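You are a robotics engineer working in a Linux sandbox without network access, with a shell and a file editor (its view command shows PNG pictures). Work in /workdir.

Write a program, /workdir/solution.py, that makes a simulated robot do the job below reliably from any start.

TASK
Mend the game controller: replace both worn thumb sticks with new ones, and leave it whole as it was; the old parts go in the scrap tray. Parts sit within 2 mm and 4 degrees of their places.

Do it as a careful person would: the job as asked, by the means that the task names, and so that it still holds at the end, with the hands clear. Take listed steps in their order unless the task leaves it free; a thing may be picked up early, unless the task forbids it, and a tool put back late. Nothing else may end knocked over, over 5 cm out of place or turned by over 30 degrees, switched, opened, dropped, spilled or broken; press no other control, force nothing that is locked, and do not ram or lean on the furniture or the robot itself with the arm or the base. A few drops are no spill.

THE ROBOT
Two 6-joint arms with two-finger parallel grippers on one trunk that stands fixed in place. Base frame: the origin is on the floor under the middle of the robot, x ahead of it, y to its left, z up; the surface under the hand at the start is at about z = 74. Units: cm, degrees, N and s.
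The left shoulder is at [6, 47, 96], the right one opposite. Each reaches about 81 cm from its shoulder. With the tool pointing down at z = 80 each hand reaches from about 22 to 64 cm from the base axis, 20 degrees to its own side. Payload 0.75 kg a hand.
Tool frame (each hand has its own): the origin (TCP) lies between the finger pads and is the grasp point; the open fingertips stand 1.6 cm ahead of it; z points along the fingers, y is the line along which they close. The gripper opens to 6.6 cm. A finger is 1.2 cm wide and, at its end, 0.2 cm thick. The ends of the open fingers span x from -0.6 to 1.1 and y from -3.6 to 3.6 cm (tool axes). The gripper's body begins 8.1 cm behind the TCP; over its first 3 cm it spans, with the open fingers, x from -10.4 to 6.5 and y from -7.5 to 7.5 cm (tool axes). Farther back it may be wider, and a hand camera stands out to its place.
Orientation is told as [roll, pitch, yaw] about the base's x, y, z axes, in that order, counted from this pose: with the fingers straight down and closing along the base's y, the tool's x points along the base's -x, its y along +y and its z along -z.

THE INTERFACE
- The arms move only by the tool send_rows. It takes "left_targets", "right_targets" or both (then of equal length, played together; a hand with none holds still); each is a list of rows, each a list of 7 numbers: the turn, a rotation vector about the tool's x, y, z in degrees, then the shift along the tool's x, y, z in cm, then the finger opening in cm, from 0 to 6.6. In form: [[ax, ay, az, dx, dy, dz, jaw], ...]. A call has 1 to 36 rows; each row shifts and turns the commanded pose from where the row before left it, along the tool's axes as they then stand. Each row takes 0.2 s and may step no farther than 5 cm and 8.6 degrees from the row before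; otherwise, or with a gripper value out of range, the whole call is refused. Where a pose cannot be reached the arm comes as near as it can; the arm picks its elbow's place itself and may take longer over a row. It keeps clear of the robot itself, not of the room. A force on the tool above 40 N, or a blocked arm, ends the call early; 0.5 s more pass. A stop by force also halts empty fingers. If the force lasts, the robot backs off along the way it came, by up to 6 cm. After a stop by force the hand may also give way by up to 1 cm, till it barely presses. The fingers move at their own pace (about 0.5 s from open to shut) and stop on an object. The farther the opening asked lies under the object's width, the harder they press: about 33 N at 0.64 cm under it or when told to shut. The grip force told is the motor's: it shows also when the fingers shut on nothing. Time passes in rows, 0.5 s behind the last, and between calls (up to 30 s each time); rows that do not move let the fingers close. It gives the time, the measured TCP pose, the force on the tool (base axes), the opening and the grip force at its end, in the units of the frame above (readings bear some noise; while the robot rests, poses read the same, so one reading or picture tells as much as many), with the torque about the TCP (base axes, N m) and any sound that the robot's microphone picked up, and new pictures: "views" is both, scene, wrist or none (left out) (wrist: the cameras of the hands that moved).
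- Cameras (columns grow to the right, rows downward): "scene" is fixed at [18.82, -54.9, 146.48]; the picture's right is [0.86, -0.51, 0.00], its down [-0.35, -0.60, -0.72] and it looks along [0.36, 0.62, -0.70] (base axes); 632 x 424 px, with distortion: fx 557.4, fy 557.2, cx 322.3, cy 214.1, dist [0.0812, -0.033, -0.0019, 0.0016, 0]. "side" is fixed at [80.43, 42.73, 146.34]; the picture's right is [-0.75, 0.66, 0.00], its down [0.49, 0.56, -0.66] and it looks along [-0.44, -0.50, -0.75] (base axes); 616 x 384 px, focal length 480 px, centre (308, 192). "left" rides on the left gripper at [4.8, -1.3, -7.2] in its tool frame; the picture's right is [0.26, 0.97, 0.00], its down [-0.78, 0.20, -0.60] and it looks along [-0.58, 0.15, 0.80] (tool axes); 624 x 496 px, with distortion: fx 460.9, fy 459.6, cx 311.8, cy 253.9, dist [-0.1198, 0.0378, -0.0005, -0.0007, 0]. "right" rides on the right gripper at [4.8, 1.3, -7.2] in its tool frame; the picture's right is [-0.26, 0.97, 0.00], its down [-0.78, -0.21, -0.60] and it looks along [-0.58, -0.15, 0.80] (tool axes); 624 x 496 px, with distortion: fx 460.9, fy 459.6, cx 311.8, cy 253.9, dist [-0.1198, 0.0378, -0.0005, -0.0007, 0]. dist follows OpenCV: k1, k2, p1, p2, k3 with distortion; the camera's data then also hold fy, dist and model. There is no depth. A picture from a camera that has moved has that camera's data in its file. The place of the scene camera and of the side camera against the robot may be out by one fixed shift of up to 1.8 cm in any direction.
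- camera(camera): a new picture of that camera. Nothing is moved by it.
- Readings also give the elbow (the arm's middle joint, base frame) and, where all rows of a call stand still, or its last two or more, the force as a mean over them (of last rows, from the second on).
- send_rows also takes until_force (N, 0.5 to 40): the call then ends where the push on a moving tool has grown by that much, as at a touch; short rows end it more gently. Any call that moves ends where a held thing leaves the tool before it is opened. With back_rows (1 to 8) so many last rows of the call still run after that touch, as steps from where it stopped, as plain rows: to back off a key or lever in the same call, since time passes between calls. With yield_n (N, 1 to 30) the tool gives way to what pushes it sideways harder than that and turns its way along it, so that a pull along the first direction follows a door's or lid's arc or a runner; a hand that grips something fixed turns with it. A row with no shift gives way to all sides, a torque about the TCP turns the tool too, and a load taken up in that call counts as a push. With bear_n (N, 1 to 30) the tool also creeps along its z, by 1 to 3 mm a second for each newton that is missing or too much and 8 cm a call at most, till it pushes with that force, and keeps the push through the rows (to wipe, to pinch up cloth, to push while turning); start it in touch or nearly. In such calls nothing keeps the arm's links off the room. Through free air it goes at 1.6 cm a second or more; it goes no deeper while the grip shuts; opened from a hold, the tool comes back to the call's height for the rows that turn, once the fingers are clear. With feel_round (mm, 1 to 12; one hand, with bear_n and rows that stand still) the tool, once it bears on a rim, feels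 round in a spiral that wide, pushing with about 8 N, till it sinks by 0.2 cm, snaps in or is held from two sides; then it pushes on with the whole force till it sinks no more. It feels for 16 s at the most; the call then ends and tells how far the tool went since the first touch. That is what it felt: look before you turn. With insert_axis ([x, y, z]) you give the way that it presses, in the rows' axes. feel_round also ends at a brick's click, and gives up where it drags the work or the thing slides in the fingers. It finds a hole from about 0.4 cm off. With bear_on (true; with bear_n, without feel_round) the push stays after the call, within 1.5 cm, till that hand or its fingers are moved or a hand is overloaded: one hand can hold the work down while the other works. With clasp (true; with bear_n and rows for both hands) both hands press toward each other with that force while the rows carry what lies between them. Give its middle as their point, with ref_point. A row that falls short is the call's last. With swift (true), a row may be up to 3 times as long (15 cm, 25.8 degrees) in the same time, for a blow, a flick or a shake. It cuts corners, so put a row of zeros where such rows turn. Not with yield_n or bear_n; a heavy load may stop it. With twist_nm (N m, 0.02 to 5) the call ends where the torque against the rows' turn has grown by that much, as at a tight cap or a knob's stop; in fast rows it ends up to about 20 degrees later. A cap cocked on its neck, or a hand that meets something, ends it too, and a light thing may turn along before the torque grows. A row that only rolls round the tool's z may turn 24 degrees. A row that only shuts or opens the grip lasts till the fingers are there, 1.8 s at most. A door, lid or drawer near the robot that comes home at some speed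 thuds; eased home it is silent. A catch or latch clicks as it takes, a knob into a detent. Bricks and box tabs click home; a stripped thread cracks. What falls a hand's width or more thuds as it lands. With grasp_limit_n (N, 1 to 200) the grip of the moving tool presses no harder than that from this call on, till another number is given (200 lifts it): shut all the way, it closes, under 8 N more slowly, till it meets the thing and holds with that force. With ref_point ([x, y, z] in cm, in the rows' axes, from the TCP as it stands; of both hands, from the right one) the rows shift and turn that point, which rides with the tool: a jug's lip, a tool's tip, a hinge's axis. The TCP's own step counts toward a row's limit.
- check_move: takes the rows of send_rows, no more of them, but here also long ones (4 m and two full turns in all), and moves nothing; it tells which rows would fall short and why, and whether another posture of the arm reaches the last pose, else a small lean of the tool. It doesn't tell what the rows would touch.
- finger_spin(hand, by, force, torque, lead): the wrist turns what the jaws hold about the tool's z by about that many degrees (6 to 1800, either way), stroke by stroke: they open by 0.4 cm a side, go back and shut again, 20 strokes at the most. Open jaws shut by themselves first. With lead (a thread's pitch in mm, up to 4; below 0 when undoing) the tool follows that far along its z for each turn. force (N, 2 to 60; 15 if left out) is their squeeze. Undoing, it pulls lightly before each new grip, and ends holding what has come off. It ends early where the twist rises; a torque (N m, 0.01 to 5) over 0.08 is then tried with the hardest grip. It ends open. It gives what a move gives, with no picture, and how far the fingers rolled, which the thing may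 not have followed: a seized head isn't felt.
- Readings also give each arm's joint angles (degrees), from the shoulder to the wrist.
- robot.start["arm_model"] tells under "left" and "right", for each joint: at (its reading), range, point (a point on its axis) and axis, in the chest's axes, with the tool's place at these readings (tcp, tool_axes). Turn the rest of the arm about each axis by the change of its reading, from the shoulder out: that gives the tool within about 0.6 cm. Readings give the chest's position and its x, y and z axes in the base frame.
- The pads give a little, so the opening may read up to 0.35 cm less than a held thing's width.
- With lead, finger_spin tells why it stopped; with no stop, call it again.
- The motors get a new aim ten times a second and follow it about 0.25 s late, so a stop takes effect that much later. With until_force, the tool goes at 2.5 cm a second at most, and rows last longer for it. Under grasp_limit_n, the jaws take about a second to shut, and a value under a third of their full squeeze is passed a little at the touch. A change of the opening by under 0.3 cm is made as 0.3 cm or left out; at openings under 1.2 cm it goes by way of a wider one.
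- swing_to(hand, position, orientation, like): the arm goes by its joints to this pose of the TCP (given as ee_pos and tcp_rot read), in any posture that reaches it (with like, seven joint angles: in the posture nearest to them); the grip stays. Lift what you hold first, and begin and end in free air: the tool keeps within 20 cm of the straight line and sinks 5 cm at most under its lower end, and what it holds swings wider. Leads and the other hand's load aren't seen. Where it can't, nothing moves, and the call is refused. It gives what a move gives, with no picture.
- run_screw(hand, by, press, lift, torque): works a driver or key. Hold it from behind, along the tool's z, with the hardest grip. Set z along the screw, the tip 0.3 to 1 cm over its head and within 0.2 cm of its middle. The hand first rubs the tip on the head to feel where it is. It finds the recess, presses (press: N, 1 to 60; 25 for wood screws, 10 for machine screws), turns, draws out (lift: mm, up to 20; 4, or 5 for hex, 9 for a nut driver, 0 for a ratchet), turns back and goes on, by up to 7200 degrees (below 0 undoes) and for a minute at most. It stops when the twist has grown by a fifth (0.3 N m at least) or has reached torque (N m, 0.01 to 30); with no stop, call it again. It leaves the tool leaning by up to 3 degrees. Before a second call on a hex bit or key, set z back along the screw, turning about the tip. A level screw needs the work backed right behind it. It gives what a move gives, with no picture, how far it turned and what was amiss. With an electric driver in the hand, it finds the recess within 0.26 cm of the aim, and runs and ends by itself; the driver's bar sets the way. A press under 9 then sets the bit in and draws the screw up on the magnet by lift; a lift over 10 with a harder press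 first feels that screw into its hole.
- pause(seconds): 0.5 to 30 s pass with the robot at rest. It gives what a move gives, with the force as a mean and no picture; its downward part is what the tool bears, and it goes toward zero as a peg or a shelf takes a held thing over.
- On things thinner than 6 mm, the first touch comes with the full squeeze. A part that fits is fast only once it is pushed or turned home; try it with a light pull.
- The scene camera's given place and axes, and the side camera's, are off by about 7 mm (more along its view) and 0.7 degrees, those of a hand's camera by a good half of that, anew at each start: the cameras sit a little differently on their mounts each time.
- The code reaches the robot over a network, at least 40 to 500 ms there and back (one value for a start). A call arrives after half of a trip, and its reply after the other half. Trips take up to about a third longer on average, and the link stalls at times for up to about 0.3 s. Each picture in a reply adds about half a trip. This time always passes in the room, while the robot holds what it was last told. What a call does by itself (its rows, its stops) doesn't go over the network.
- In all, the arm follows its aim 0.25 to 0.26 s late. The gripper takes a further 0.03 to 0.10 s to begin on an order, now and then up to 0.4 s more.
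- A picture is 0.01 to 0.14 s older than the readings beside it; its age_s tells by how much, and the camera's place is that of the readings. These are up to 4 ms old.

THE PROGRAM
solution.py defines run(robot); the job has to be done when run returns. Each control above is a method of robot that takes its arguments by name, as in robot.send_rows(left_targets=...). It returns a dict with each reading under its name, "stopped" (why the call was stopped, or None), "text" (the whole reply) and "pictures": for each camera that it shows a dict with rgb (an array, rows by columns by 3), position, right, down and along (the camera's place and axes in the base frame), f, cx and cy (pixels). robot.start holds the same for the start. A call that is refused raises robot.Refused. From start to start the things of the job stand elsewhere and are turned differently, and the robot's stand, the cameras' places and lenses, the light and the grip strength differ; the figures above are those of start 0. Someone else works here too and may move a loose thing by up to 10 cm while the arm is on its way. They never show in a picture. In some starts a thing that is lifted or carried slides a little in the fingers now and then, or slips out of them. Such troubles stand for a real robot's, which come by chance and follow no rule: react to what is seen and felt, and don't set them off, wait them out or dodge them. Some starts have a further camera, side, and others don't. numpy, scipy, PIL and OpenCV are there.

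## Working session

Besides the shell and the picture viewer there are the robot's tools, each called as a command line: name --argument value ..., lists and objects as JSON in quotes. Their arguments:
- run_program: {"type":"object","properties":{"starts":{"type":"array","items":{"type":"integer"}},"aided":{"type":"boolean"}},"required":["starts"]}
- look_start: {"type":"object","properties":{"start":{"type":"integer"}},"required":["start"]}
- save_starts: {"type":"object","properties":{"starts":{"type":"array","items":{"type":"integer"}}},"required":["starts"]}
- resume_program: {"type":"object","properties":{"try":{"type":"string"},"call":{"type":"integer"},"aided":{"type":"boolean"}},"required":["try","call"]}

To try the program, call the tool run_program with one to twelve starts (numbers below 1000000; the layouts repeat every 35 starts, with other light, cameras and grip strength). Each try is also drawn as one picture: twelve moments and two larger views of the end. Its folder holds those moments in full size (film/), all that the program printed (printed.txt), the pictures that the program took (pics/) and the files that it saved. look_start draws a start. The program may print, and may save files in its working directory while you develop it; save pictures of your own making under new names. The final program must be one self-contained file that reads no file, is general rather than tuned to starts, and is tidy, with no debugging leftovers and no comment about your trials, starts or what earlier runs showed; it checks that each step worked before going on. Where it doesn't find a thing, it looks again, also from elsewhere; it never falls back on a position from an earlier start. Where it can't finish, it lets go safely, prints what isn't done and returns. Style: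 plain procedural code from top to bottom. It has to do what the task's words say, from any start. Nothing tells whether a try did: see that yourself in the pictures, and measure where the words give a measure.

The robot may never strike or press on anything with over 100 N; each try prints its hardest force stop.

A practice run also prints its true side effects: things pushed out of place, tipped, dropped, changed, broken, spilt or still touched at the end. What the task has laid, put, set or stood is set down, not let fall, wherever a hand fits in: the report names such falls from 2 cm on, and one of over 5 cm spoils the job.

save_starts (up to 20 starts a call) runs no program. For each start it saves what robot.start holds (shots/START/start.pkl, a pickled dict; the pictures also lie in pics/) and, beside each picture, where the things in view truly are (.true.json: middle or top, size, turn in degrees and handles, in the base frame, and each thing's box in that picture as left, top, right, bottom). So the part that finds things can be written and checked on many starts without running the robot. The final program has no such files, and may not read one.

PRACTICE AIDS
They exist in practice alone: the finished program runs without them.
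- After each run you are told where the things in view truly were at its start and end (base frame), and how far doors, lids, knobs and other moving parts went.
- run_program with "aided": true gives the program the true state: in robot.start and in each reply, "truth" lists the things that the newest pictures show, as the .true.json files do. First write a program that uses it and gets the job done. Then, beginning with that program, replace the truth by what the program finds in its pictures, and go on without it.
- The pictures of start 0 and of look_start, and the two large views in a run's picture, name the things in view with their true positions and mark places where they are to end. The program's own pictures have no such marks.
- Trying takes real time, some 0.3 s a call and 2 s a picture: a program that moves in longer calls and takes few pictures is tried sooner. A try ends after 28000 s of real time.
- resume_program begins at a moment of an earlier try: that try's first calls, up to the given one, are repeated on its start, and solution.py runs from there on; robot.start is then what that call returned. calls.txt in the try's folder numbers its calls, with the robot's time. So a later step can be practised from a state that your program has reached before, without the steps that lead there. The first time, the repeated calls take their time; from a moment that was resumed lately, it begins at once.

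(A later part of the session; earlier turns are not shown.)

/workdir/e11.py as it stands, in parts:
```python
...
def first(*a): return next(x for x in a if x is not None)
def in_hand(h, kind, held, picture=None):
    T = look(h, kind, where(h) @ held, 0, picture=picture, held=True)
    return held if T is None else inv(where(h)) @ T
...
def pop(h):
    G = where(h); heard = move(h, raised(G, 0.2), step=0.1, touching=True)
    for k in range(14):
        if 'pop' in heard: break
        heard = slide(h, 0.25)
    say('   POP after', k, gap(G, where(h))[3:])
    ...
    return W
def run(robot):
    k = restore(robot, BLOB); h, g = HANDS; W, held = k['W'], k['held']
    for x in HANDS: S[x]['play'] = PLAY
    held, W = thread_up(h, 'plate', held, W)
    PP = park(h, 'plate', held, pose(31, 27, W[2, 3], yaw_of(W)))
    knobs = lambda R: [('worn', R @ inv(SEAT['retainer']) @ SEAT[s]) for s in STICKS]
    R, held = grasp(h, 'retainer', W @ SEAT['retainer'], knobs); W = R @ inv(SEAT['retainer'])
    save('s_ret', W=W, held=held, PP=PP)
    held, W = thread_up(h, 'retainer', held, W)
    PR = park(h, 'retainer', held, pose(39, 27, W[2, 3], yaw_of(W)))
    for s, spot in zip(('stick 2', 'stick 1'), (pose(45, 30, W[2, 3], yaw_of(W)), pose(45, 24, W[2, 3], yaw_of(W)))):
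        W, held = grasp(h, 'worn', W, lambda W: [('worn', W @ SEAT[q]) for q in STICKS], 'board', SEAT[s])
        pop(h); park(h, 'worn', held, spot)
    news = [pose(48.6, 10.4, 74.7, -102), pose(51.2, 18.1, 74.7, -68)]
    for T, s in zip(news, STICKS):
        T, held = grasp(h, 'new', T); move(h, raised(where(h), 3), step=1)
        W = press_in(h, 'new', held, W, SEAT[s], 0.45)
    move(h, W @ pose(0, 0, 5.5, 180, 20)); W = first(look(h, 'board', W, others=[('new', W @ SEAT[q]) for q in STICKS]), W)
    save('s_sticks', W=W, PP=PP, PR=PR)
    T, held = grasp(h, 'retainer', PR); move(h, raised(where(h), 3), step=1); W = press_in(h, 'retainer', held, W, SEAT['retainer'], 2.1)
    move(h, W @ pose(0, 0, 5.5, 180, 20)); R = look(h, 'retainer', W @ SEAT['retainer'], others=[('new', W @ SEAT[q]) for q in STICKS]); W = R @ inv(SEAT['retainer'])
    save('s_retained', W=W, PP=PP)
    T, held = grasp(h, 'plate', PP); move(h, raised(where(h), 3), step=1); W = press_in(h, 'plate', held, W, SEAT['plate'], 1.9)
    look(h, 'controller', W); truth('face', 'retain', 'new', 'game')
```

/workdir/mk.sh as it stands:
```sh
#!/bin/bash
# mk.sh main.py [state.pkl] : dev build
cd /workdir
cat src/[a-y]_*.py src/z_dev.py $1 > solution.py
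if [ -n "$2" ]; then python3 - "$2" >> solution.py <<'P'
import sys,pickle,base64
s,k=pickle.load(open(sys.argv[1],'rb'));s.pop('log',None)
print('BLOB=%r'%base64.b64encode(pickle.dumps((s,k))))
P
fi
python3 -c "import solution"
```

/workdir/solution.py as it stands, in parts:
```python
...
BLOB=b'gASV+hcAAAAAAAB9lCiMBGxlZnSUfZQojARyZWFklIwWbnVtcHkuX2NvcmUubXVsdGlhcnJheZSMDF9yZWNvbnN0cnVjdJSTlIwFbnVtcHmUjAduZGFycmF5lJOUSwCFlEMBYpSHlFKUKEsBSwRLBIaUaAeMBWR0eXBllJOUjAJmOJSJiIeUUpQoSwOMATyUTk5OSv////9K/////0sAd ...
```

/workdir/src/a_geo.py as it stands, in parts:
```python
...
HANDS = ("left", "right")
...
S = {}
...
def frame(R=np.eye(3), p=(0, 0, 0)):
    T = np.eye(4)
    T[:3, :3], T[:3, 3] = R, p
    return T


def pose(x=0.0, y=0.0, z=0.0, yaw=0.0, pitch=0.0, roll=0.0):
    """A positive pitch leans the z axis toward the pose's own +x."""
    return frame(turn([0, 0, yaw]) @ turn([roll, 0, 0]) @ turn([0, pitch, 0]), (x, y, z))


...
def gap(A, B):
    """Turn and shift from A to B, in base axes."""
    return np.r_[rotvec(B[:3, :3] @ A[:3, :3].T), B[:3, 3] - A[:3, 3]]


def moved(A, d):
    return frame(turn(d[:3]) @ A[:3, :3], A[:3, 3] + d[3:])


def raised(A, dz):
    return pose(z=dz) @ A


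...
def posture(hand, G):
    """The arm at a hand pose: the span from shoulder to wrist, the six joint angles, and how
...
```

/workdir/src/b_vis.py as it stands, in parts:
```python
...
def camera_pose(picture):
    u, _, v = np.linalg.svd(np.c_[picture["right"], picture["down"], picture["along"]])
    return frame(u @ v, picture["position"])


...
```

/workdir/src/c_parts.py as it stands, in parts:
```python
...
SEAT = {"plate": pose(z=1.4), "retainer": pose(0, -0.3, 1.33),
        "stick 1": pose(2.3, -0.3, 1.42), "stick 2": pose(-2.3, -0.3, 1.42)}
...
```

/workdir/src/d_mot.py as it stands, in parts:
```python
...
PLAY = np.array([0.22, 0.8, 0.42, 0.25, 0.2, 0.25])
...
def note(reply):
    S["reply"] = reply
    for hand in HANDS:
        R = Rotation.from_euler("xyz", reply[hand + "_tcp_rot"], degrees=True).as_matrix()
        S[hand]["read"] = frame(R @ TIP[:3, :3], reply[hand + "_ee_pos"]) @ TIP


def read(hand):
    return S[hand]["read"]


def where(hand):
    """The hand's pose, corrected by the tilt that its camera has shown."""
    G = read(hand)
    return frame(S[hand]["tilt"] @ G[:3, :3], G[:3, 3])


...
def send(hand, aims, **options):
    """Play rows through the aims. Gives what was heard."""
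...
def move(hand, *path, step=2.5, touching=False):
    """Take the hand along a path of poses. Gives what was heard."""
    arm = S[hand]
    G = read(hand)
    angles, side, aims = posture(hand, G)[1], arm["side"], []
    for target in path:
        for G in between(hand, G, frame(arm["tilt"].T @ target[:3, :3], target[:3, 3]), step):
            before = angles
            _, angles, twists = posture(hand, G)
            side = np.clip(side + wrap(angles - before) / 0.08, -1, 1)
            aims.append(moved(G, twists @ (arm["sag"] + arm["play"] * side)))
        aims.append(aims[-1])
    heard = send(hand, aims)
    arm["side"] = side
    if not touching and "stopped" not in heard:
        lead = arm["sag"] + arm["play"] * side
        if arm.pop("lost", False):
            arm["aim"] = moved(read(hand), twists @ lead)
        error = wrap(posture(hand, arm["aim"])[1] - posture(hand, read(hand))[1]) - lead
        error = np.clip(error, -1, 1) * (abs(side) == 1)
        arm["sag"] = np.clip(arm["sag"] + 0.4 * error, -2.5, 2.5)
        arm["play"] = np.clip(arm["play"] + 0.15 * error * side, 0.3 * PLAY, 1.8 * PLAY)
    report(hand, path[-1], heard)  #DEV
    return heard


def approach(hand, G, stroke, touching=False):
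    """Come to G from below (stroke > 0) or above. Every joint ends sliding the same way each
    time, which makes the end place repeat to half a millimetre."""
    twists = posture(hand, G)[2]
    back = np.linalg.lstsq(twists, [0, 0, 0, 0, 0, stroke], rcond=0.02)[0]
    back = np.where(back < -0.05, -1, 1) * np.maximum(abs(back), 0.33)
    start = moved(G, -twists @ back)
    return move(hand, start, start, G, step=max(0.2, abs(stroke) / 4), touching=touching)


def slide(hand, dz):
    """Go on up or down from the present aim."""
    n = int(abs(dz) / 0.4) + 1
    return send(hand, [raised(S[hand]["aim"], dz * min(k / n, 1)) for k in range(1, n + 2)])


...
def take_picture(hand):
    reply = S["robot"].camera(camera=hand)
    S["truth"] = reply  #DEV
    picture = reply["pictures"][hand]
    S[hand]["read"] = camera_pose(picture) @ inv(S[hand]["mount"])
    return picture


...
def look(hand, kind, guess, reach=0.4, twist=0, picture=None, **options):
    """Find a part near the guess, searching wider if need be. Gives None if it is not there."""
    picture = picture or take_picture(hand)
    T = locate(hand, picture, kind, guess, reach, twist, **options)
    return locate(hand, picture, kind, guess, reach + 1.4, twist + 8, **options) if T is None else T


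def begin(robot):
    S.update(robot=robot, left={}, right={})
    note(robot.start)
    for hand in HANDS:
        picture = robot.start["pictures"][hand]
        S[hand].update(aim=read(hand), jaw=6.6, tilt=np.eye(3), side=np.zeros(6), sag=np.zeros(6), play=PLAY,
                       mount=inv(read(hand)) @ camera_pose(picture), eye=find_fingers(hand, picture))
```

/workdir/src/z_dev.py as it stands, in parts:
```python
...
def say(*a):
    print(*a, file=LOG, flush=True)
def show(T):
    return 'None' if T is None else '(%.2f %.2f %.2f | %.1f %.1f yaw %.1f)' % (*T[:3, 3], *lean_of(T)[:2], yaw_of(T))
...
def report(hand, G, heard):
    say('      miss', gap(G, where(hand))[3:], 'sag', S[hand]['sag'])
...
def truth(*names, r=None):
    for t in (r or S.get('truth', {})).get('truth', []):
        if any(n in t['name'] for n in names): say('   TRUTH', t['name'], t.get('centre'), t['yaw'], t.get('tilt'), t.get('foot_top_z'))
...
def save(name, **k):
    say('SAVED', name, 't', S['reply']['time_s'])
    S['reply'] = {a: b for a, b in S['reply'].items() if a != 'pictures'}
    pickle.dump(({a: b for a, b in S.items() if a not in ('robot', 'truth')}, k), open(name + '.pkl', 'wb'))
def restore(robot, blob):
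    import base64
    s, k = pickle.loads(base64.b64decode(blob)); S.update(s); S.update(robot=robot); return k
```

```bash
cd /workdir && ls runs | tail -5 && ls runs/021_start1 | head -20 && cut -c1-200 runs/021_start1/log.txt | sed -n 1,140p
```

```text
017_start1
018_start1
019_start1
020_start1
021_start1
calls.txt
film
film.png
log.txt
pics
printed.txt
s_ret.pkl
see001_plate.jpg
see002_caps on plate.jpg
see003_plate.jpg
see004_caps on plate.jpg
see005_plate.jpg
see006_caps on plate.jpg
see007_plate.jpg
see008_caps on plate.jpg
see009_plate.jpg
see010_caps on plate.jpg
see011_plate.jpg
see012_caps on plate.jpg
see013_plate.jpg
  t=32.3 l (40.82 6.51 76.66 | -19.6 3.5 yaw 80.1) F [0.7, -2.0, -1.5] jaw 5.32 lag [ 0.46 -0.07  1.14] heard: pop
      miss [-0.25  0.05 -0.21] sag [-0.02 -0.42  0.06 -0.55 -0.22  0.14]
   POP after 0 [-0.25  0.05 -0.01]
  t=33.6 l (41.15 6.44 77.13 | -19.4 3.1 yaw 80.0) F [-2.2, 1.1, -5.0] jaw 5.32 lag [ 0.51 -0.35  1.38]
      miss [ 0.08 -0.02 -0.04] sag [-0.02 -0.42  0.06 -0.55 -0.22  0.14]
  see#1 l plate 210/245 (41.35 6.35 76.66 | 0.3 -0.1 yaw -100.8) hand in it (-0.09 0.01 0.51 | 0.5 -19.9 yaw -179.2)
  see#2 l caps on plate 94/112 (41.00 6.34 74.71 | -0.0 0.0 yaw -100.9) hand in it (-0.16 0.35 2.46 | 0.6 -19.6 yaw -179.1)
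   UP (-0.07 0.34 0.55 | 0.1 0.3 yaw 0.1) False
  t=36.6 l (41.09 6.39 77.34 | -19.9 3.3 yaw 79.8) F [5.5, -5.7, -4.1] jaw 5.32 lag [0.12 0.03 0.96]
      miss [ 0.06 -0.03 -0.04] sag [-0.07 -0.46  0.07 -0.39 -0.19 -0.06]
  see#3 l plate 210/245 (41.30 6.29 76.84 | -0.3 -0.1 yaw -101.0) hand in it (-0.09 0.01 0.51 | 0.5 -19.9 yaw -179.2)
  see#4 l caps on plate 92/112 (41.03 6.35 74.70 | -0.0 0.0 yaw -101.0) hand in it (-0.09 0.29 2.65 | 0.6 -20.1 yaw -179.2)
   UP (0.00 0.28 0.74 | 0.2 -0.2 yaw 0.0) False
  t=39.6 l (40.97 6.49 77.26 | -19.2 3.5 yaw 79.7) F [4.0, -3.1, -4.5] jaw 5.32 lag [ 0.23 -0.05  1.05]
      miss [-0.08  0.06 -0.1 ] sag [-0.02 -0.51  0.13 -0.6  -0.3   0.13]
  see#5 l plate 218/245 (41.15 6.42 76.77 | 0.2 -0.1 yaw -101.1) hand in it (-0.09 0.01 0.51 | 0.3 -19.7 yaw -179.2)
  see#6 l caps on plate 62/107 (41.11 6.23 74.72 | 0.0 0.0 yaw -101.1) hand in it (-0.28 0.01 2.56 | 0.3 -19.5 yaw -179.2)
   UP (-0.20 0.00 0.65 | 0.0 0.2 yaw 0.0) False
  t=43.1 l (41.19 6.19 77.29 | -19.1 3.6 yaw 79.7) F [-0.8, 0.8, -5.0] jaw 5.32 lag [ 0.58 -0.28  1.53]
      miss [ 0.05 -0.12 -0.09] sag [ 0.03 -0.64  0.35 -0.75 -0.42  0.33]
  see#7 l plate 211/245 (41.37 6.09 76.80 | 0.3 0.2 yaw -101.1) hand in it (-0.09 0.01 0.51 | 0.5 -19.7 yaw -179.2)
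  see#8 l caps on plate 94/112 (41.05 6.23 74.69 | 0.0 0.0 yaw -101.3) hand in it (-0.02 0.35 2.62 | 0.3 -19.4 yaw -179.0)
   UP (0.08 0.34 0.71 | -0.3 0.3 yaw 0.2) False
  t=46.1 l (41.21 6.33 77.53 | -19.8 3.2 yaw 79.8) F [5.6, -4.4, -4.0] jaw 5.32 lag [ 0.13 -0.04  0.95]
      miss [0.14 0.01 0.18] sag [-0.04 -0.54  0.27 -0.6  -0.33  0.28]
  see#9 l plate 210/245 (41.41 6.26 77.02 | -0.3 -0.2 yaw -100.9) hand in it (-0.09 0.01 0.51 | 0.4 -19.7 yaw -179.2)
  see#10 l caps on plate 84/112 (41.07 6.28 74.68 | 0.0 0.0 yaw -101.3) hand in it (-0.14 0.34 2.85 | 0.8 -20.0 yaw -178.9)
   UP (-0.05 0.33 0.94 | 0.3 -0.3 yaw 0.4) False
  t=49.3 l (41.16 6.41 77.44 | -19.3 3.2 yaw 79.5) F [6.6, -6.2, -4.7] jaw 5.32 lag [ 0.13 -0.09  0.93]
      miss [0.06 0.04 0.09] sag [-0.04 -0.46  0.21 -0.71 -0.27  0.39]
  see#11 l plate 208/245 (41.36 6.33 76.95 | 0.1 -0.3 yaw -101.2) hand in it (-0.09 0.01 0.51 | 0.4 -19.6 yaw -179.2)
  see#12 l caps on plate 83/112 (41.08 6.25 74.68 | 0.0 0.0 yaw -101.4) hand in it (-0.22 0.26 2.78 | 0.7 -19.6 yaw -179.1)
   UP (-0.13 0.26 0.86 | 0.3 0.1 yaw 0.1) False
  t=53.1 l (41.03 6.43 77.21 | -19.2 4.1 yaw 79.0) F [-0.1, 0.3, -4.2] jaw 5.32 lag [ 0.54 -0.43  1.42]
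      miss [-0.08  0.09 -0.13] sag [-0.1  -0.55  0.27 -0.61 -0.48  0.14]
  see#13 l plate 214/245 (41.22 6.32 76.74 | 0.1 0.3 yaw -101.8) hand in it (-0.09 0.01 0.51 | 0.3 -19.6 yaw -179.2)
  see#14 l caps on plate 76/107 (41.17 6.14 74.69 | 0.0 0.0 yaw -101.7) hand in it (-0.27 0.02 2.55 | -0.0 -19.6 yaw -179.2)
   UP (-0.18 0.01 0.65 | -0.3 0.0 yaw -0.1) False
  t=56.5 l (41.21 6.25 77.29 | -19.4 3.7 yaw 79.1) F [1.1, -1.3, -5.0] jaw 5.32 lag [ 0.5  -0.41  1.41]
      miss [ 0.01  0.02 -0.05] sag [-0.13 -0.54  0.18 -0.5  -0.39  0.02]
  see#15 l plate 208/245 (41.41 6.15 76.82 | -0.1 0.1 yaw -101.7) hand in it (-0.09 0.01 0.51 | 0.4 -19.6 yaw -179.2)
  see#16 l caps on plate 88/112 (41.19 6.14 74.70 | 0.0 0.0 yaw -101.9) hand in it (-0.15 0.22 2.63 | 0.4 -19.8 yaw -179.1)
   UP (-0.06 0.21 0.72 | -0.0 -0.2 yaw 0.2) False
  t=60.1 l (41.23 6.20 77.29 | -19.1 3.4 yaw 78.8) F [0.0, -0.3, -4.2] jaw 5.32 lag [ 0.5  -0.39  1.46]
      miss [ 0.01 -0.02 -0.08] sag [-0.07 -0.54  0.16 -0.64 -0.29  0.13]
  see#17 l plate 211/245 (41.44 6.11 76.84 | -0.0 -0.3 yaw -101.8) hand in it (-0.09 0.01 0.51 | 0.3 -19.4 yaw -179.3)
  see#18 l caps on plate 88/112 (41.28 6.03 74.72 | 0.0 0.0 yaw -102.4) hand in it (-0.21 0.15 2.63 | 0.8 -19.4 yaw -178.7)
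   UP (-0.12 0.14 0.72 | 0.3 0.0 yaw 0.6) False
  t=63.8 l (41.33 6.09 77.38 | -18.8 4.0 yaw 78.5) F [1.7, -1.0, -4.1] jaw 5.32 lag [ 0.48 -0.38  1.42]
      miss [ 0.03 -0.02  0.01] sag [-0.07 -0.57  0.25 -0.7  -0.4   0.3 ]
  see#19 l plate 208/245 (41.53 6.00 76.91 | 0.2 0.2 yaw -102.2) hand in it (-0.09 0.01 0.51 | 0.4 -19.4 yaw -179.3)
  see#20 l caps on plate 88/112 (41.27 5.98 74.71 | 0.0 0.0 yaw -102.6) hand in it (-0.18 0.26 2.71 | 0.3 -19.3 yaw -178.9)
   UP (-0.09 0.25 0.80 | -0.2 0.1 yaw 0.3) False
  t=67.4 l (41.44 6.12 77.36 | -19.0 3.6 yaw 78.3) F [0.4, -0.1, -3.8] jaw 5.32 lag [ 0.35 -0.45  1.43]
      miss [ 0.15  0.05 -0.02] sag [-0.11 -0.55  0.2  -0.72 -0.27  0.28]
  see#21 l plate 210/245 (41.63 6.01 76.84 | 0.1 -0.2 yaw -102.4) hand in it (-0.09 0.01 0.51 | 0.4 -19.5 yaw -179.3)
  see#22 l caps on plate 87/112 (41.27 5.98 74.70 | 0.0 0.0 yaw -102.5) hand in it (-0.21 0.34 2.65 | 0.7 -19.3 yaw -179.2)
   UP (-0.12 0.34 0.74 | 0.2 0.1 yaw 0.1) False
  t=71.1 l (41.48 6.02 77.49 | -19.2 3.6 yaw 78.2) F [3.5, -2.6, -3.8] jaw 5.32 lag [ 0.25 -0.39  1.29]
      miss [ 0.18 -0.04  0.13] sag [-0.14 -0.51  0.24 -0.71 -0.23  0.23]
  see#23 l plate 209/245 (41.68 5.91 77.01 | -0.0 -0.3 yaw -102.5) hand in it (-0.09 0.01 0.51 | 0.4 -19.5 yaw -179.3)
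  see#24 l caps on plate 88/112 (41.27 5.94 74.71 | 0.0 0.0 yaw -102.6) hand in it (-0.15 0.41 2.81 | 0.8 -19.5 yaw -179.2)
   UP (-0.06 0.41 0.90 | 0.3 -0.0 yaw 0.1) False
  t=74.9 l (41.38 6.10 77.31 | -19.2 3.7 yaw 78.2) F [3.6, -1.6, -4.5] jaw 5.32 lag [ 0.25 -0.49  1.41]
      miss [ 0.08  0.07 -0.07] sag [-0.2  -0.51  0.16 -0.64 -0.12  0.15]
  see#25 l plate 205/245 (41.58 5.99 76.85 | 0.3 -0.2 yaw -102.5) hand in it (-0.09 0.01 0.51 | 0.5 -19.7 yaw -179.3)
  see#26 l caps on plate 87/112 (41.27 5.94 74.71 | 0.0 0.0 yaw -102.6) hand in it (-0.21 0.29 2.65 | 0.6 -19.5 yaw -179.2)
   UP (-0.12 0.28 0.74 | 0.1 0.2 yaw 0.1) False
  t=78.5 l (41.08 5.97 77.21 | -19.1 4.4 yaw 77.8) F [0.0, 0.6, -4.6] jaw 5.32 lag [ 0.52 -0.41  1.54]
      miss [-0.23 -0.05 -0.16] sag [-0.15 -0.61  0.23 -0.59 -0.31  0.08]
  see#27 l plate 217/245 (41.28 5.87 76.72 | 0.2 0.2 yaw -102.9) hand in it (-0.09 0.01 0.50 | 0.2 -19.7 yaw -179.3)
  see#28 l caps on plate 81/112 (41.29 5.91 74.72 | 0.0 0.0 yaw -102.8) hand in it (-0.06 0.00 2.50 | -0.0 -19.6 yaw -179.4)
   UP (0.04 -0.01 0.60 | -0.2 0.1 yaw -0.1) False
  t=80.3 l (41.09 5.96 78.42 | -19.1 4.5 yaw 77.7) F [-0.4, -0.6, -5.6] jaw 5.32 lag [ 0.51 -0.4   1.5 ]
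   TRUTH game controller [38.3, 6.4, 75.1] -107.0 1 [73.9, 76.3]
   TRUTH worn thumb stick [40.9, 8.0, 76.6] -107.0 1 [75.3, 77.9]
   TRUTH worn thumb stick [39.6, 3.6, 76.6] -107.0 1 [75.3, 77.9]
   PASS (0.02 -0.00 1.84 | -0.2 0.1 yaw -0.2) [0.96 0.83 0.97 0.85] 
  t=82.1 l (41.08 6.02 79.48 | -19.0 4.4 yaw 77.8) F [0.1, 0.7, -4.1] jaw 5.32 lag [ 0.52 -0.45  1.6 ]
   TRUTH worn thumb stick [40.9, 8.0, 76.6] -107.0 1 [75.3, 77.9]
   TRUTH worn thumb stick [39.6, 3.6, 76.6] -107.0 1 [75.3, 77.9]
  t=85.7 l (31.31 26.59 79.78 | -20.0 3.0 yaw 78.1) F [5.0, -3.8, -2.9] jaw 5.32 lag [-0.04  0.35  0.19]
      miss [ 0.28 -0.49  0.48] sag [ 0.07 -0.28  0.22 -0.22 -0.07  0.09]
  t=86.9 l (30.99 27.08 76.01 | -19.5 4.3 yaw 78.2) F [-0.3, -0.7, 2.8] jaw 5.32 lag [-0.31  0.34 -0.36]
      miss [-0.04 -0.01 -0.01] sag [ 0.02 -0.31  0.19 -0.04 -0.13  0.01]
  t=88.6 l (31.07 27.08 74.94 | -19.5 4.0 yaw 78.0) F [-4.5, 3.2, 8.2] jaw 5.32 lag [-0.14  0.04 -0.37]
      miss [ 0.04 -0.01  0.12] sag [ 0.02 -0.31  0.19 -0.04 -0.13  0.01]
  t=90.1 l (31.22 26.93 74.90 | -20.0 3.8 yaw 77.6) F [-5.8, 8.0, 23.8] jaw 5.32 lag [-0.26  0.1  -0.8 ]
      miss [ 0.2  -0.15  0.58] sag [ 0.02 -0.31  0.19 -0.04 -0.13  0.01]
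  t=91.4 l (31.20 26.93 74.90 | -19.8 3.9 yaw 77.7) F [-1.8, 1.3, 4.3] jaw 5.32 lag [-0.24  0.11 -0.22]
  t=92.9 l (31.21 27.01 74.88 | -19.5 3.8 yaw 77.7) F [-1.4, 2.5, 0.3] jaw 6.6 lag [-0.25  0.03 -0.2 ]
  t=94.8 l (31.50 26.93 79.16 | -19.8 2.9 yaw 77.6) F [3.3, -0.6, -3.5] jaw 6.6 lag [ 0.01 -0.16  0.32]
      miss [ 0.28 -0.08  0.27] sag [ 0.01 -0.09  0.16  0.1   0.05 -0.12]
  see#29 l plate 258/258 (31.26 26.69 74.49 | 0.5 -0.3 yaw -103.2) hand in it (-0.36 0.41 4.71 | 1.6 -20.4 yaw -179.1)
  t=96.5 l (31.51 26.92 79.18 | -20.3 3.2 yaw 77.7) F [2.5, -0.2, -3.3] jaw 4.99 lag [ 0.   -0.15  0.3 ]
  t=99.8 l (40.93 6.09 80.97 | -18.7 4.9 yaw 77.3) F [-6.7, 5.3, 0.8] jaw 4.99 lag [-0.17 -0.12 -0.06]
      miss [-0.07  0.12 -0.43] sag [ 0.03 -0.34  0.34 -0.1  -0.18  0.09]
  see#30 l retainer 131/140 (40.74 5.83 76.15 | -0.3 0.5 yaw -103.0) hand in it (-0.27 0.29 4.83 | -0.1 -18.9 yaw -179.7)
  t=103.4 l (40.86 5.91 78.48 | -19.6 4.6 yaw 76.9) F [0.2, -0.8, 3.4] jaw 4.99 lag [-0.18  0.29 -0.45]
      miss [ 0.12  0.07 -0.02] sag [ 0.04 -0.32  0.32 -0.28 -0.08  0.12]
  see#31 l retainer 143/143 (40.90 5.95 76.13 | -0.5 0.9 yaw -102.7) hand in it (0.02 0.16 2.39 | 0.5 -19.3 yaw 179.4)
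  t=107.6 l (40.97 6.01 76.48 | -20.1 5.3 yaw 77.4) F [0.5, -0.6, 2.9] jaw 4.99 lag [-0.2   0.28 -0.45]
      miss [0.07 0.05 0.  ] sag [-0.01 -0.33  0.35 -0.27 -0.12  0.05]
  t=109.1 l (40.89 6.00 76.46 | -20.2 5.3 yaw 77.6) F [0.9, -2.0, 5.2] jaw 3.61 lag [-0.12  0.28 -0.44]
  see#32 l retainer 128/131 (41.10 5.92 76.10 | -0.4 1.0 yaw -102.5) hand in it (-0.07 0.00 0.38 | -0.0 -20.1 yaw 179.9)
   GRASPED retainer 0 3.61 (-0.07 0.00 0.38 | -0.0 -20.1 yaw 179.9)
SAVED s_ret t 109.1
  t=110.8 l (40.85 6.05 76.47 | -20.0 5.5 yaw 77.6) F [-2.4, -0.8, -4.9] jaw 3.61 lag [0.37 0.06 0.78]
      miss [-0.28  0.05 -0.2 ] sag [-0.01 -0.33  0.35 -0.27 -0.12  0.05]
  t=111.9 l (40.84 6.07 76.48 | -19.9 5.5 yaw 77.6) F [-0.4, -4.0, -6.0] jaw 3.61 lag [0.39 0.03 1.02]
  t=113.0 l (40.76 6.17 76.47 | -19.7 5.8 yaw 77.8) F [-0.9, -1.7, -7.8] jaw 3.61 lag [ 0.46 -0.06  1.29]
  t=114.1 l (40.73 6.28 76.78 | -19.5 6.1 yaw 77.7) F [1.1, -2.1, -4.2] jaw 3.61 lag [ 0.49 -0.18  1.22] heard: pop
   POP after 3 [-0.4   0.29  0.31]
  t=115.3 l (40.85 6.13 76.87 | -20.0 5.8 yaw 77.7) F [-3.0, 2.7, 1.5] jaw 3.61 lag [ 0.53 -0.19  0.56]
      miss [-0.28  0.14 -0.1 ] sag [-0.01 -0.33  0.35 -0.27 -0.12  0.05]
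  see#33 l retainer 140/161 (41.05 6.06 76.51 | -0.6 1.5 yaw -102.3) hand in it (-0.07 0.00 0.39 | -0.2 -19.8 yaw 179.7)
  see#34 l caps on retainer 101/109 (41.21 5.99 74.76 | -0.4 1.0 yaw -102.2) hand in it (-0.09 -0.19 2.14 | -0.6 -20.1 yaw 179.7)
   UP (-0.02 0.10 0.42 | -0.5 -0.3 yaw -0.1) False
  t=118.8 l (40.90 6.27 77.13 | -19.3 5.5 yaw 77.8) F [2.6, -2.8, -4.2] jaw 3.61 lag [ 0.38 -0.2   1.25]
      miss [-0.07  0.15 -0.46] sag [-0.03 -0.52  0.35 -0.31 -0.12  0.05]
  see#35 l retainer 131/162 (41.09 6.22 76.74 | 0.1 1.7 yaw -102.1) hand in it (-0.06 0.01 0.41 | 0.3 -19.7 yaw 179.6)
  see#36 l caps on retainer 92/103 (41.18 5.97 74.74 | -0.4 1.0 yaw -102.2) hand in it (-0.26 -0.16 2.41 | -0.4 -19.4 yaw 179.9)
   UP (-0.20 0.13 0.67 | -0.8 0.3 yaw 0.1) False
  t=122.4 l (41.04 6.10 77.47 | -19.8 4.8 yaw 77.6) F [4.7, -3.9, -3.9] jaw 3.61 lag [ 0.24 -0.13  1.17]
      miss [ 0.11 -0.01 -0.13] sag [-0.06 -0.61  0.4  -0.29 -0.06 -0.02]
  see#37 l retainer 133/161 (41.22 6.03 77.09 | -0.4 0.9 yaw -102.2) hand in it (-0.07 0.01 0.40 | 0.3 -19.6 yaw 179.6)
  see#38 l caps on retainer 101/112 (41.15 5.95 74.72 | -0.3 1.0 yaw -102.3) hand in it (-0.14 0.03 2.77 | 0.4 -19.7 yaw 179.7)
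   UP (-0.07 0.32 1.04 | 0.1 -0.1 yaw 0.0) False
  t=126.4 l (40.70 6.21 77.29 | -19.4 5.3 yaw 77.5) F [1.4, -1.6, -4.5] jaw 3.61 lag [ 0.5  -0.26  1.39]
      miss [-0.2   0.12 -0.28] sag [-0.06 -0.69  0.33 -0.24 -0.14 -0.09]
  see#39 l retainer 136/161 (40.89 6.14 76.94 | -0.4 0.8 yaw -102.5) hand in it (-0.06 0.00 0.39 | -0.3 -19.4 yaw 179.8)
  see#40 l caps on retainer 88/108 (41.17 5.97 74.73 | -0.3 1.0 yaw -102.3) hand in it (-0.15 -0.34 2.59 | -0.2 -19.5 yaw 179.6)
   UP (-0.08 -0.04 0.87 | 0.2 -0.1 yaw -0.2) False
  t=130.0 l (40.87 6.18 77.39 | -18.8 5.4 yaw 78.0) F [1.9, -2.8, -3.1] jaw 3.61 lag [ 0.46 -0.28  1.44]
      miss [-0.05  0.07 -0.17] sag [-0.03 -0.73  0.29 -0.38 -0.12  0.14]
  see#41 l retainer 129/161 (41.08 6.07 77.02 | 0.1 1.1 yaw -102.0) hand in it (-0.06 0.00 0.40 | -0.2 -19.5 yaw 179.8)
  see#42 l caps on retainer 97/112 (41.13 5.94 74.71 | -0.3 1.0 yaw -102.4) hand in it (-0.17 -0.11 2.70 | -0.3 -19.1 yaw -179.8)
   UP (-0.10 0.18 0.97 | -0.2 0.4 yaw 0.4) False
  t=133.8 l (40.75 6.09 77.45 | -19.0 5.8 yaw 77.4) F [-1.1, 0.2, -4.6] jaw 3.61 lag [ 0.58 -0.28  1.47]
      miss [-0.14  0.02 -0.11] sag [-0.02 -0.79  0.33 -0.38 -0.27  0.12]
```

```bash
cd /workdir && grep -A3 RESULT runs/020_start1/log.txt | cut -c1-200; grep -n "109\.\|108\.\|107\." runs/021_start1/calls.txt | cut -c1-150; grep "UP\|PASS" runs/021_start1/log.txt | sed -n 16,40p
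```

```text
RESULT 0.7 2 0.15 0 
   rad [-0.05  0.02  0.05  0.03 -0.03  0.08  0.03  0.04 -0.06  0.12] 
   tan [-0.28 -0.19 -0.17 -0.19 -0.17 -0.15 -0.16 -0.16 -0.18 -0.18] 
   z std 0.07 next step [ 0.01 -0.    0.44] [0.04 0.02 0.06]
--
RESULT 0.7 2 0.15 0.7 
   rad [-0.01 -0.02  0.04 -0.01 -0.09  0.26 -0.09 -0.05  0.01  0.09] 
   tan [-0.18 -0.1  -0.04 -0.07  0.12  0.13 -0.15 -0.1  -0.06  0.15] 
   z std 0.12 next step [0.04 0.03 0.43] [0.03 0.03 0.05]
--
RESULT 0.7 6 0.15 0.7 
   rad [ 0.18 -0.03 -0.08  0.02  0.06 -0.06  0.04  0.    0.18 -0.04] 
   tan [-0.25 -0.04 -0.03 -0.09  0.14 -0.    0.02 -0.11  0.07 -0.03] 
   z std 0.1 next step [-0.02  0.01  0.43] [0.06 0.04 0.1 ]
--
RESULT 0.7 4 0.4 0.7 
   rad [ 0.12  0.01  0.06  0.04  0.    0.03 -0.05  0.07 -0.03 -0.06] 
   tan [-0.2  -0.19 -0.1  -0.01  0.02  0.05  0.04 -0.05  0.11 -0.02] 
   z std 0.05 next step [0.01 0.02 0.41] [0.03 0.03 0.04]
--
RESULT 0.7 4 0.0 0.7 
   rad [ 0.17  0.02  0.04 -0.01 -0.12  0.08  0.1  -0.   -0.01  0.05] 
   tan [-0.05 -0.11  0.08 -0.02 -0.    0.1   0.02 -0.1   0.12  0.09] 
   z std 0.07 next step [0.02 0.01 0.44] [0.05 0.02 0.07]
--
RESULT -0.9 4 0.15 0.7 
   rad [ 0.23  0.02  0.09 -0.09 -0.08 -0.06  0.06  0.05 -0.07 -0.03] 
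   tan [ 0.03 -0.07  0.    0.07 -0.12 -0.06  0.08  0.12 -0.04  0.09] 
   z std 0.1 next step [ 0.02  0.04 -0.43] [0.04 0.03 0.07]
--
RESULT -0.9 4 0.4 0.7 
   rad [-0.08  0.09  0.02  0.08  0.04  0.02 -0.01 -0.02 -0.04  0.09] 
   tan [-0.03  0.07  0.05 -0.06  0.05  0.02  0.06 -0.04  0.03  0.02] 
   z std 0.07 next step [ 0.02  0.06 -0.43] [0.01 0.03 0.08]
72:72 107.6 s send_rows
73:73 109.1 s send_rows
74:74 109.2 s camera
   UP (-0.02 0.10 0.42 | -0.5 -0.3 yaw -0.1) False
   UP (-0.20 0.13 0.67 | -0.8 0.3 yaw 0.1) False
   UP (-0.07 0.32 1.04 | 0.1 -0.1 yaw 0.0) False
   UP (-0.08 -0.04 0.87 | 0.2 -0.1 yaw -0.2) False
   UP (-0.10 0.18 0.97 | -0.2 0.4 yaw 0.4) False
   UP (-0.00 0.09 1.03 | -0.3 0.1 yaw -0.2) False
   UP (-0.04 0.23 1.11 | 0.0 0.3 yaw -0.0) False
   UP (0.01 0.30 1.27 | 0.4 -0.4 yaw 0.2) False
   UP (-0.04 0.06 1.09 | 0.2 -0.2 yaw -0.1) False
   UP (-0.09 0.20 1.03 | -0.4 0.1 yaw -0.1) False
   UP (-0.08 0.25 1.11 | -0.3 0.4 yaw -0.0) False
   UP (-0.03 0.16 1.15 | 0.4 0.1 yaw -0.2) False
   UP (-0.03 0.16 1.22 | -0.1 -0.2 yaw 0.0) False
   UP (-0.11 0.24 1.15 | 0.5 0.3 yaw 0.1) False
   UP (-0.09 0.19 1.12 | -0.0 0.0 yaw -0.1) False
   UP (0.10 0.41 1.20 | 0.2 0.0 yaw 0.1) False
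```

View /workdir/runs/021_start1/see038_caps on retainer.jpg

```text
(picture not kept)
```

```bash
cd /workdir && python3 - <<'P'
import re
s=open('src/d_mot.py').read()
a=s.index('def approach('); b=s.index('def slide(')
s=s[:a]+'''def approach(hand, G, stroke):
    """Come to G from below (stroke > 0) or above. Every joint ends sliding the same way each
    time, so the end place repeats to half a millimetre, and its miss is led the next time."""
    arm = S[hand]
    goal = frame(arm["tilt"].T @ G[:3, :3], G[:3, 3])
    twists = posture(hand, goal)[2]
    back = np.linalg.lstsq(twists, [0, 0, 0, 0, 0, stroke], rcond=0.02)[0]
    arm["side"] = np.where(back < -0.05, -1, 1)
    back, play = arm["side"] * np.maximum(abs(back), 0.4), arm["side"] * arm["play"]
    leads = [-back - play] * 3 + [play - back * t for t in (1, 0.75, 0.5, 0.25, 0, 0)]
    heard = send(hand, [moved(goal, arm["miss"] + twists @ (arm["sag"] + lead)) for lead in leads])
    arm["miss"] = arm["miss"] + [0.2, 0.2, 0.4, 0.5, 0.5, 0.5] * np.clip(gap(where(hand), G), -0.5, 0.5)
    report(hand, G, heard)  #DEV
    return heard


'''+s[b:]
s=s.replace('''    arm["side"] = side
    if not''','''    arm["side"], arm["miss"] = side, np.zeros(6)
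    if not''')
s=s.replace('''    picture = reply["pictures"][hand]
    S[hand]["read"] = camera_pose(picture) @ inv(S[hand]["mount"])
    return picture
''','''    return reply["pictures"][hand]
''')
s=s.replace('''play=PLAY,
                       mount=inv(read(hand)) @ camera_pose(picture), eye=''','''play=PLAY,
                       miss=np.zeros(6), eye=''')
open('src/d_mot.py','w').write(s)
s=open('e11.py').read()
a=s.index('def run(robot)')
open('lib11.py','w').write(s[:a])
open('e12.py','w').write(s[:a]+'''def run(robot):
    k = restore(robot, BLOB); h, g = HANDS; W, held = k['W'], k['held']; note(robot.start) if 'left_ee_pos' in robot.start else 0
    W = pose(-0.21) @ W; kind = 'retainer'; seat = SEAT[kind]; S[h]['miss'] = np.zeros(6)
    pop(h); move(h, raised(W @ seat, 0.6) @ inv(held), step=0.3, touching=True)
    for stroke in (0.7, 0.4):
      for k in range(14):
        p = take_picture(h); held = in_hand(h, kind, held, p)
        V = look(h, 'caps on ' + kind, W, 0.2, picture=p); W = first(V, W)
        E = inv(W @ seat) @ where(h) @ held; say('   UP', show(E), V is None, S['reply']['left_contact_force'], show(W))
        approach(h, raised(W @ seat, 1.1) @ inv(held), stroke)
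''')
P
./mk.sh e12.py runs/021_start1/s_ret.pkl
```

```text
(no output)
```

resume_program --try "021_start1" --call 73 --aided true

```text
start 1: the program ran to its end; ended at 195 s after 62 calls; force stops 0; side effects: gc body is still touched; gc retainer is still touched; picture: runs/022_start1/film.png
truly, at the start (base frame, cm): game controller middle [37.7, 6.8, 75.1], turned -104.0 degrees; new thumb stick middle [48.6, 10.4, 75.3], turned 78.0 degrees; new thumb stick middle [51.2, 18.1, 75.3], turned -68.0 degrees; stick retainer middle [39.8, 6.3, 75.7], turned -104.0 degrees; controller faceplate middle [40.1, 6.2, 76.1], turned -104.0 degrees; worn thumb stick middle [40.3, 8.5, 76.6], turned -104.0 degrees; worn thumb stick middle [39.2, 4.1, 76.6], turned -104.0 degrees; scrap top [48.8, -12.0, 74.4], turned -90.0 degrees; scrap tray middle [48.8, -12.0, 75.4], turned -90.0 degrees; cloth tray middle [41.8, -35.0, 75.1], turned -90.0 degrees; flat battery middle [41.8, 51.0, 75.4], turned -90.0 degrees; phone frame middle [32.6, 51.0, 75.4], turned -90.0 degrees; large parts rest middle [41.8, 51.0, 74.9], turned -90.0 degrees; phone back shell middle [51.0, 51.0, 75.5], turned -90.0 degrees; controller leaflet middle [70.4, 8.6, 87.3], turned -87.0 degrees
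truly, at the end (base frame, cm): game controller middle [38.1, 6.5, 75.1], turned -107.0 degrees; new thumb stick middle [51.2, 18.1, 75.3], turned -68.0 degrees; stick retainer middle [40.0, 6.0, 76.9], turned -107.0 degrees; controller faceplate middle [30.4, 26.6, 74.6], turned -109.0 degrees; worn thumb stick middle [40.7, 8.1, 76.7], turned -107.0 degrees; worn thumb stick middle [39.4, 3.7, 76.6], turned -107.0 degrees; scrap top [48.8, -12.0, 74.4], turned -90.0 degrees; scrap tray middle [48.8, -12.0, 75.4], turned -90.0 degrees; controller leaflet middle [70.4, 8.6, 87.3], turned -87.0 degrees; cloth tray middle [41.8, -35.0, 75.1], turned -90.0 degrees; flat battery middle [41.8, 51.0, 75.4], turned -90.0 degrees; large parts rest middle [41.8, 51.0, 74.9], turned -90.0 degrees; phone frame middle [32.6, 51.0, 75.4], turned -90.0 degrees
```

```bash
cd /workdir; R=$(ls -d runs/* | tail -1); grep "UP\|POP" $R/log.txt | cut -c1-160; grep miss $R/log.txt | cut -c1-40 | tr '\n' ' '
```

```text
   POP after 4 [-0.12  0.31  0.59]
   UP (-0.11 0.16 0.61 | -0.5 -0.3 yaw -0.2) False [-3.0, 2.9, 0.2] (40.96 6.02 74.75 | -0.4 1.0 yaw -102.0)
   UP (-0.15 -0.14 0.51 | -1.0 0.5 yaw -0.1) False [0.2, -1.3, -4.7] (40.86 6.08 74.74 | -0.4 1.0 yaw -101.8)
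   UP (-0.06 0.18 0.96 | 0.2 0.3 yaw 0.4) False [2.8, -2.3, -4.2] (40.83 6.08 74.73 | -0.3 1.0 yaw -102.1)
   UP (-0.10 -0.20 0.78 | -0.7 0.3 yaw -0.0) False [-0.4, -0.7, -4.2] (40.83 6.08 74.72 | -0.3 1.0 yaw -102.3)
   UP (0.05 -0.13 0.93 | -0.1 0.8 yaw -0.2) False [-0.8, 0.4, -3.9] (40.79 6.05 74.72 | -0.3 1.0 yaw -102.4)
   UP (-0.19 0.02 1.16 | 0.1 -0.1 yaw 0.1) False [-1.2, -0.8, -4.5] (40.83 6.05 74.75 | -0.3 1.0 yaw -102.3)
   UP (0.12 -0.04 1.10 | -0.8 0.4 yaw -0.1) False [-0.6, -0.1, -4.2] (40.77 6.04 74.75 | -0.3 1.0 yaw -102.4)
   UP (0.09 -0.10 1.04 | -0.0 0.2 yaw -0.1) False [-0.8, 0.4, -4.8] (40.80 6.04 74.74 | -0.3 1.0 yaw -102.3)
   UP (-0.02 0.06 1.00 | -0.4 -0.0 yaw 0.2) False [1.4, -1.1, -4.8] (40.81 6.05 74.74 | -0.3 1.0 yaw -102.3)
   UP (-0.02 -0.07 1.16 | -0.2 0.3 yaw -0.3) False [-0.3, -0.9, -3.6] (40.76 6.05 74.72 | -0.3 1.0 yaw -102.3)
   UP (0.06 -0.07 1.09 | -0.1 -0.0 yaw -0.1) False [-0.5, -1.3, -4.7] (40.79 6.05 74.73 | -0.3 1.0 yaw -102.3)
   UP (-0.14 0.09 1.28 | 0.5 0.1 yaw 0.2) False [2.2, -1.7, -4.0] (40.79 6.10 74.73 | -0.3 1.0 yaw -102.3)
   UP (0.08 -0.05 1.15 | -0.3 -0.3 yaw -0.2) False [-0.8, 0.3, -4.2] (40.82 6.06 74.76 | -0.3 1.0 yaw -102.3)
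   UP (0.05 -0.03 1.06 | -0.1 0.2 yaw -0.1) False [-0.9, 0.2, -3.7] (40.79 6.04 74.75 | -0.3 1.0 yaw -102.3)
   UP (0.05 -0.07 1.07 | -0.4 0.0 yaw 0.1) False [-0.9, 0.0, -4.1] (40.79 6.05 74.75 | -0.3 1.0 yaw -102.3)
   UP (-0.01 -0.02 1.12 | 0.0 0.3 yaw -0.0) False [3.8, -3.0, -3.5] (40.80 6.04 74.75 | -0.2 1.0 yaw -102.2)
   UP (0.04 0.10 1.17 | 0.1 -0.2 yaw 0.2) False [2.4, -2.1, -2.9] (40.80 6.02 74.75 | -0.2 1.0 yaw -102.3)
   UP (-0.02 0.11 1.21 | 0.1 0.1 yaw 0.1) False [1.9, -2.7, -3.5] (40.79 6.02 74.74 | -0.2 1.0 yaw -102.3)
   UP (0.18 0.15 1.22 | 0.3 -0.1 yaw -0.2) False [5.8, -5.9, -3.7] (40.78 6.02 74.72 | -0.2 1.0 yaw -102.0)
   UP (0.04 0.04 1.07 | 0.6 -0.2 yaw -0.1) False [5.5, -5.2, -3.3] (40.83 6.05 74.73 | -0.2 1.0 yaw -102.0)
   UP (-0.07 -0.04 1.07 | -0.1 0.2 yaw -0.0) False [5.0, -5.6, -3.3] (40.79 6.03 74.71 | -0.2 1.0 yaw -102.0)
   UP (0.07 -0.04 1.20 | 0.3 0.0 yaw -0.0) False [4.2, -4.4, -4.7] (40.78 6.04 74.74 | -0.2 1.0 yaw -102.1)
   UP (-0.03 -0.08 1.10 | -0.1 -0.1 yaw -0.1) False [3.6, -4.1, -4.0] (40.80 6.03 74.72 | -0.2 1.0 yaw -102.0)
   UP (-0.01 -0.06 1.16 | -0.3 -0.1 yaw -0.2) False [3.2, -3.7, -4.1] (40.79 6.02 74.71 | -0.2 1.0 yaw -102.0)
   UP (0.08 -0.05 1.09 | 0.0 -0.1 yaw 0.1) False [2.8, -3.8, -3.4] (40.78 6.02 74.73 | -0.2 1.0 yaw -102.1)
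   UP (-0.01 0.05 1.24 | 0.2 -0.3 yaw 0.3) False [6.2, -5.7, -2.8] (40.81 6.00 74.73 | -0.2 1.0 yaw -102.1)
   UP (-0.10 -0.07 1.15 | -0.3 0.5 yaw -0.1) False [1.4, -1.9, -2.7] (40.78 6.03 74.71 | -0.2 1.0 yaw -102.0)
   UP (0.10 0.03 1.07 | 0.5 -0.3 yaw -0.1) False [5.3, -6.4, -4.4] (40.83 6.04 74.74 | -0.2 1.0 yaw -102.0)
      miss [-0.01  0.01 -0.2 ] sag [-0.0       miss [-0.01  0.25 -0.01] sag [-0.0       miss [-0.2   0.22 -0.57] sag [-0.0       miss [ 0.18  0.03 -0.18] sag [-0.0       miss [-0.16  0.13 -0.32] sag [-0.0       miss [-0.16 -0.05 -0.16] sag [-0.0       miss [0.11 0.19 0.06] sag [-0.01 -       miss [-0.1  -0.12  0.04] sag [-0.0       miss [-0.07 -0.06 -0.08] sag [-0.0       miss [ 0.09  0.02 -0.09] sag [-0.0       miss [-0.1   0.03  0.03] sag [-0.0       miss [-0.02 -0.04 -0.  ] sag [-0.0       miss [0.13 0.17 0.18] sag [-0.01 -       miss [-0.01 -0.1   0.09] sag [-0.0       miss [-0.05 -0.05 -0.04] sag [-0.0       miss [-0.06 -0.02 -0.03] sag [-0.0       miss [0.02 0.   0.03] sag [-0.01 -       miss [ 0.11 -0.06  0.06] sag [-0.0       miss [ 0.12 -0.    0.09] sag [-0.0       miss [ 0.12 -0.2   0.11] sag [-0.0       miss [ 0.09 -0.02 -0.03] sag [-0.0       miss [-0.04  0.06 -0.05] sag [-0.0       miss [-0.04 -0.04  0.12] sag [-0.0       miss [-0.03  0.04 -0.01] sag [-0.0       miss [-0.04  0.03  0.05] sag [-0.0       miss [-0.06 -0.07  0.01] sag [-0.0       miss [ 0.1  -0.01  0.14] sag [-0.0       miss [-0.06  0.14  0.04] sag [-0.0       miss [ 0.07 -0.1  -0.  ] sag [-0.0       miss [-0.04  0.04 -0.01] sag [-0.0 
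```

```bash
cd /workdir && cat lib11.py > e13.py && cat >> e13.py <<'P'
def run(robot):
    k = restore(robot, BLOB); h, g = HANDS; W, held = k['W'], k['held']; note(robot.start)
    W = pose(-0.21) @ W; kind = 'retainer'; seat = SEAT[kind]; S[h]['miss'] = np.zeros(6)
    pop(h); move(h, raised(W @ seat, 0.6) @ inv(held), step=0.3, touching=True)
    for k in range(6):
        p = take_picture(h); held = in_hand(h, kind, held, p)
        V = look(h, 'caps on ' + kind, W, 0.2, picture=p); W = first(V, W)
        E = inv(W @ seat) @ where(h) @ held; say('   UP', show(E), V is None, S['reply']['left_contact_force'], show(W))
        approach(h, W @ seat @ pose(0, 0.25, 1.05) @ inv(held), 0.4)
    save('s_gate', W=W, held=held)
    for k in range(16):
        heard = slide(h, 0.12); p = take_picture(h); held = in_hand(h, kind, held, p); V = look(h, 'caps on ' + kind, W, 0.2, picture=p)
        E = inv(W @ seat) @ where(h) @ held; say('   UP', show(E), S['reply']['left_contact_force'], show(V), heard); truth('worn')
P
./mk.sh e13.py runs/021_start1/s_ret.pkl
```

```text
(no output)
```

resume_program --try "021_start1" --call 73 --aided true

```text
start 1: the program ran to its end; ended at 156 s after 50 calls; force stops 0; side effects: gc body is still touched; gc retainer is still touched; picture: runs/023_start1/film.png
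truly, at the start (base frame, cm): game controller middle [37.7, 6.8, 75.1], turned -104.0 degrees; new thumb stick middle [48.6, 10.4, 75.3], turned 78.0 degrees; new thumb stick middle [51.2, 18.1, 75.3], turned -68.0 degrees; stick retainer middle [39.8, 6.3, 75.7], turned -104.0 degrees; controller faceplate middle [40.1, 6.2, 76.1], turned -104.0 degrees; worn thumb stick middle [40.3, 8.5, 76.6], turned -104.0 degrees; worn thumb stick middle [39.2, 4.1, 76.6], turned -104.0 degrees; scrap top [48.8, -12.0, 74.4], turned -90.0 degrees; scrap tray middle [48.8, -12.0, 75.4], turned -90.0 degrees; cloth tray middle [41.8, -35.0, 75.1], turned -90.0 degrees; flat battery middle [41.8, 51.0, 75.4], turned -90.0 degrees; phone frame middle [32.6, 51.0, 75.4], turned -90.0 degrees; large parts rest middle [41.8, 51.0, 74.9], turned -90.0 degrees; phone back shell middle [51.0, 51.0, 75.5], turned -90.0 degrees; controller leaflet middle [70.4, 8.6, 87.3], turned -87.0 degrees
truly, at the end (base frame, cm): game controller middle [38.1, 6.5, 75.1], turned -107.0 degrees; new thumb stick middle [51.2, 18.1, 75.3], turned -68.0 degrees; stick retainer middle [40.4, 5.9, 78.4], turned -107.0 degrees; controller faceplate middle [30.4, 26.6, 74.6], turned -109.0 degrees; worn thumb stick middle [40.8, 8.0, 76.7], turned -107.0 degrees; worn thumb stick middle [39.5, 3.6, 76.6], turned -107.0 degrees; scrap top [48.8, -12.0, 74.4], turned -90.0 degrees; scrap tray middle [48.8, -12.0, 75.4], turned -90.0 degrees; controller leaflet middle [70.4, 8.6, 87.3], turned -87.0 degrees; cloth tray middle [41.8, -35.0, 75.1], turned -90.0 degrees; flat battery middle [41.8, 51.0, 75.4], turned -90.0 degrees; large parts rest middle [41.8, 51.0, 74.9], turned -90.0 degrees
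```

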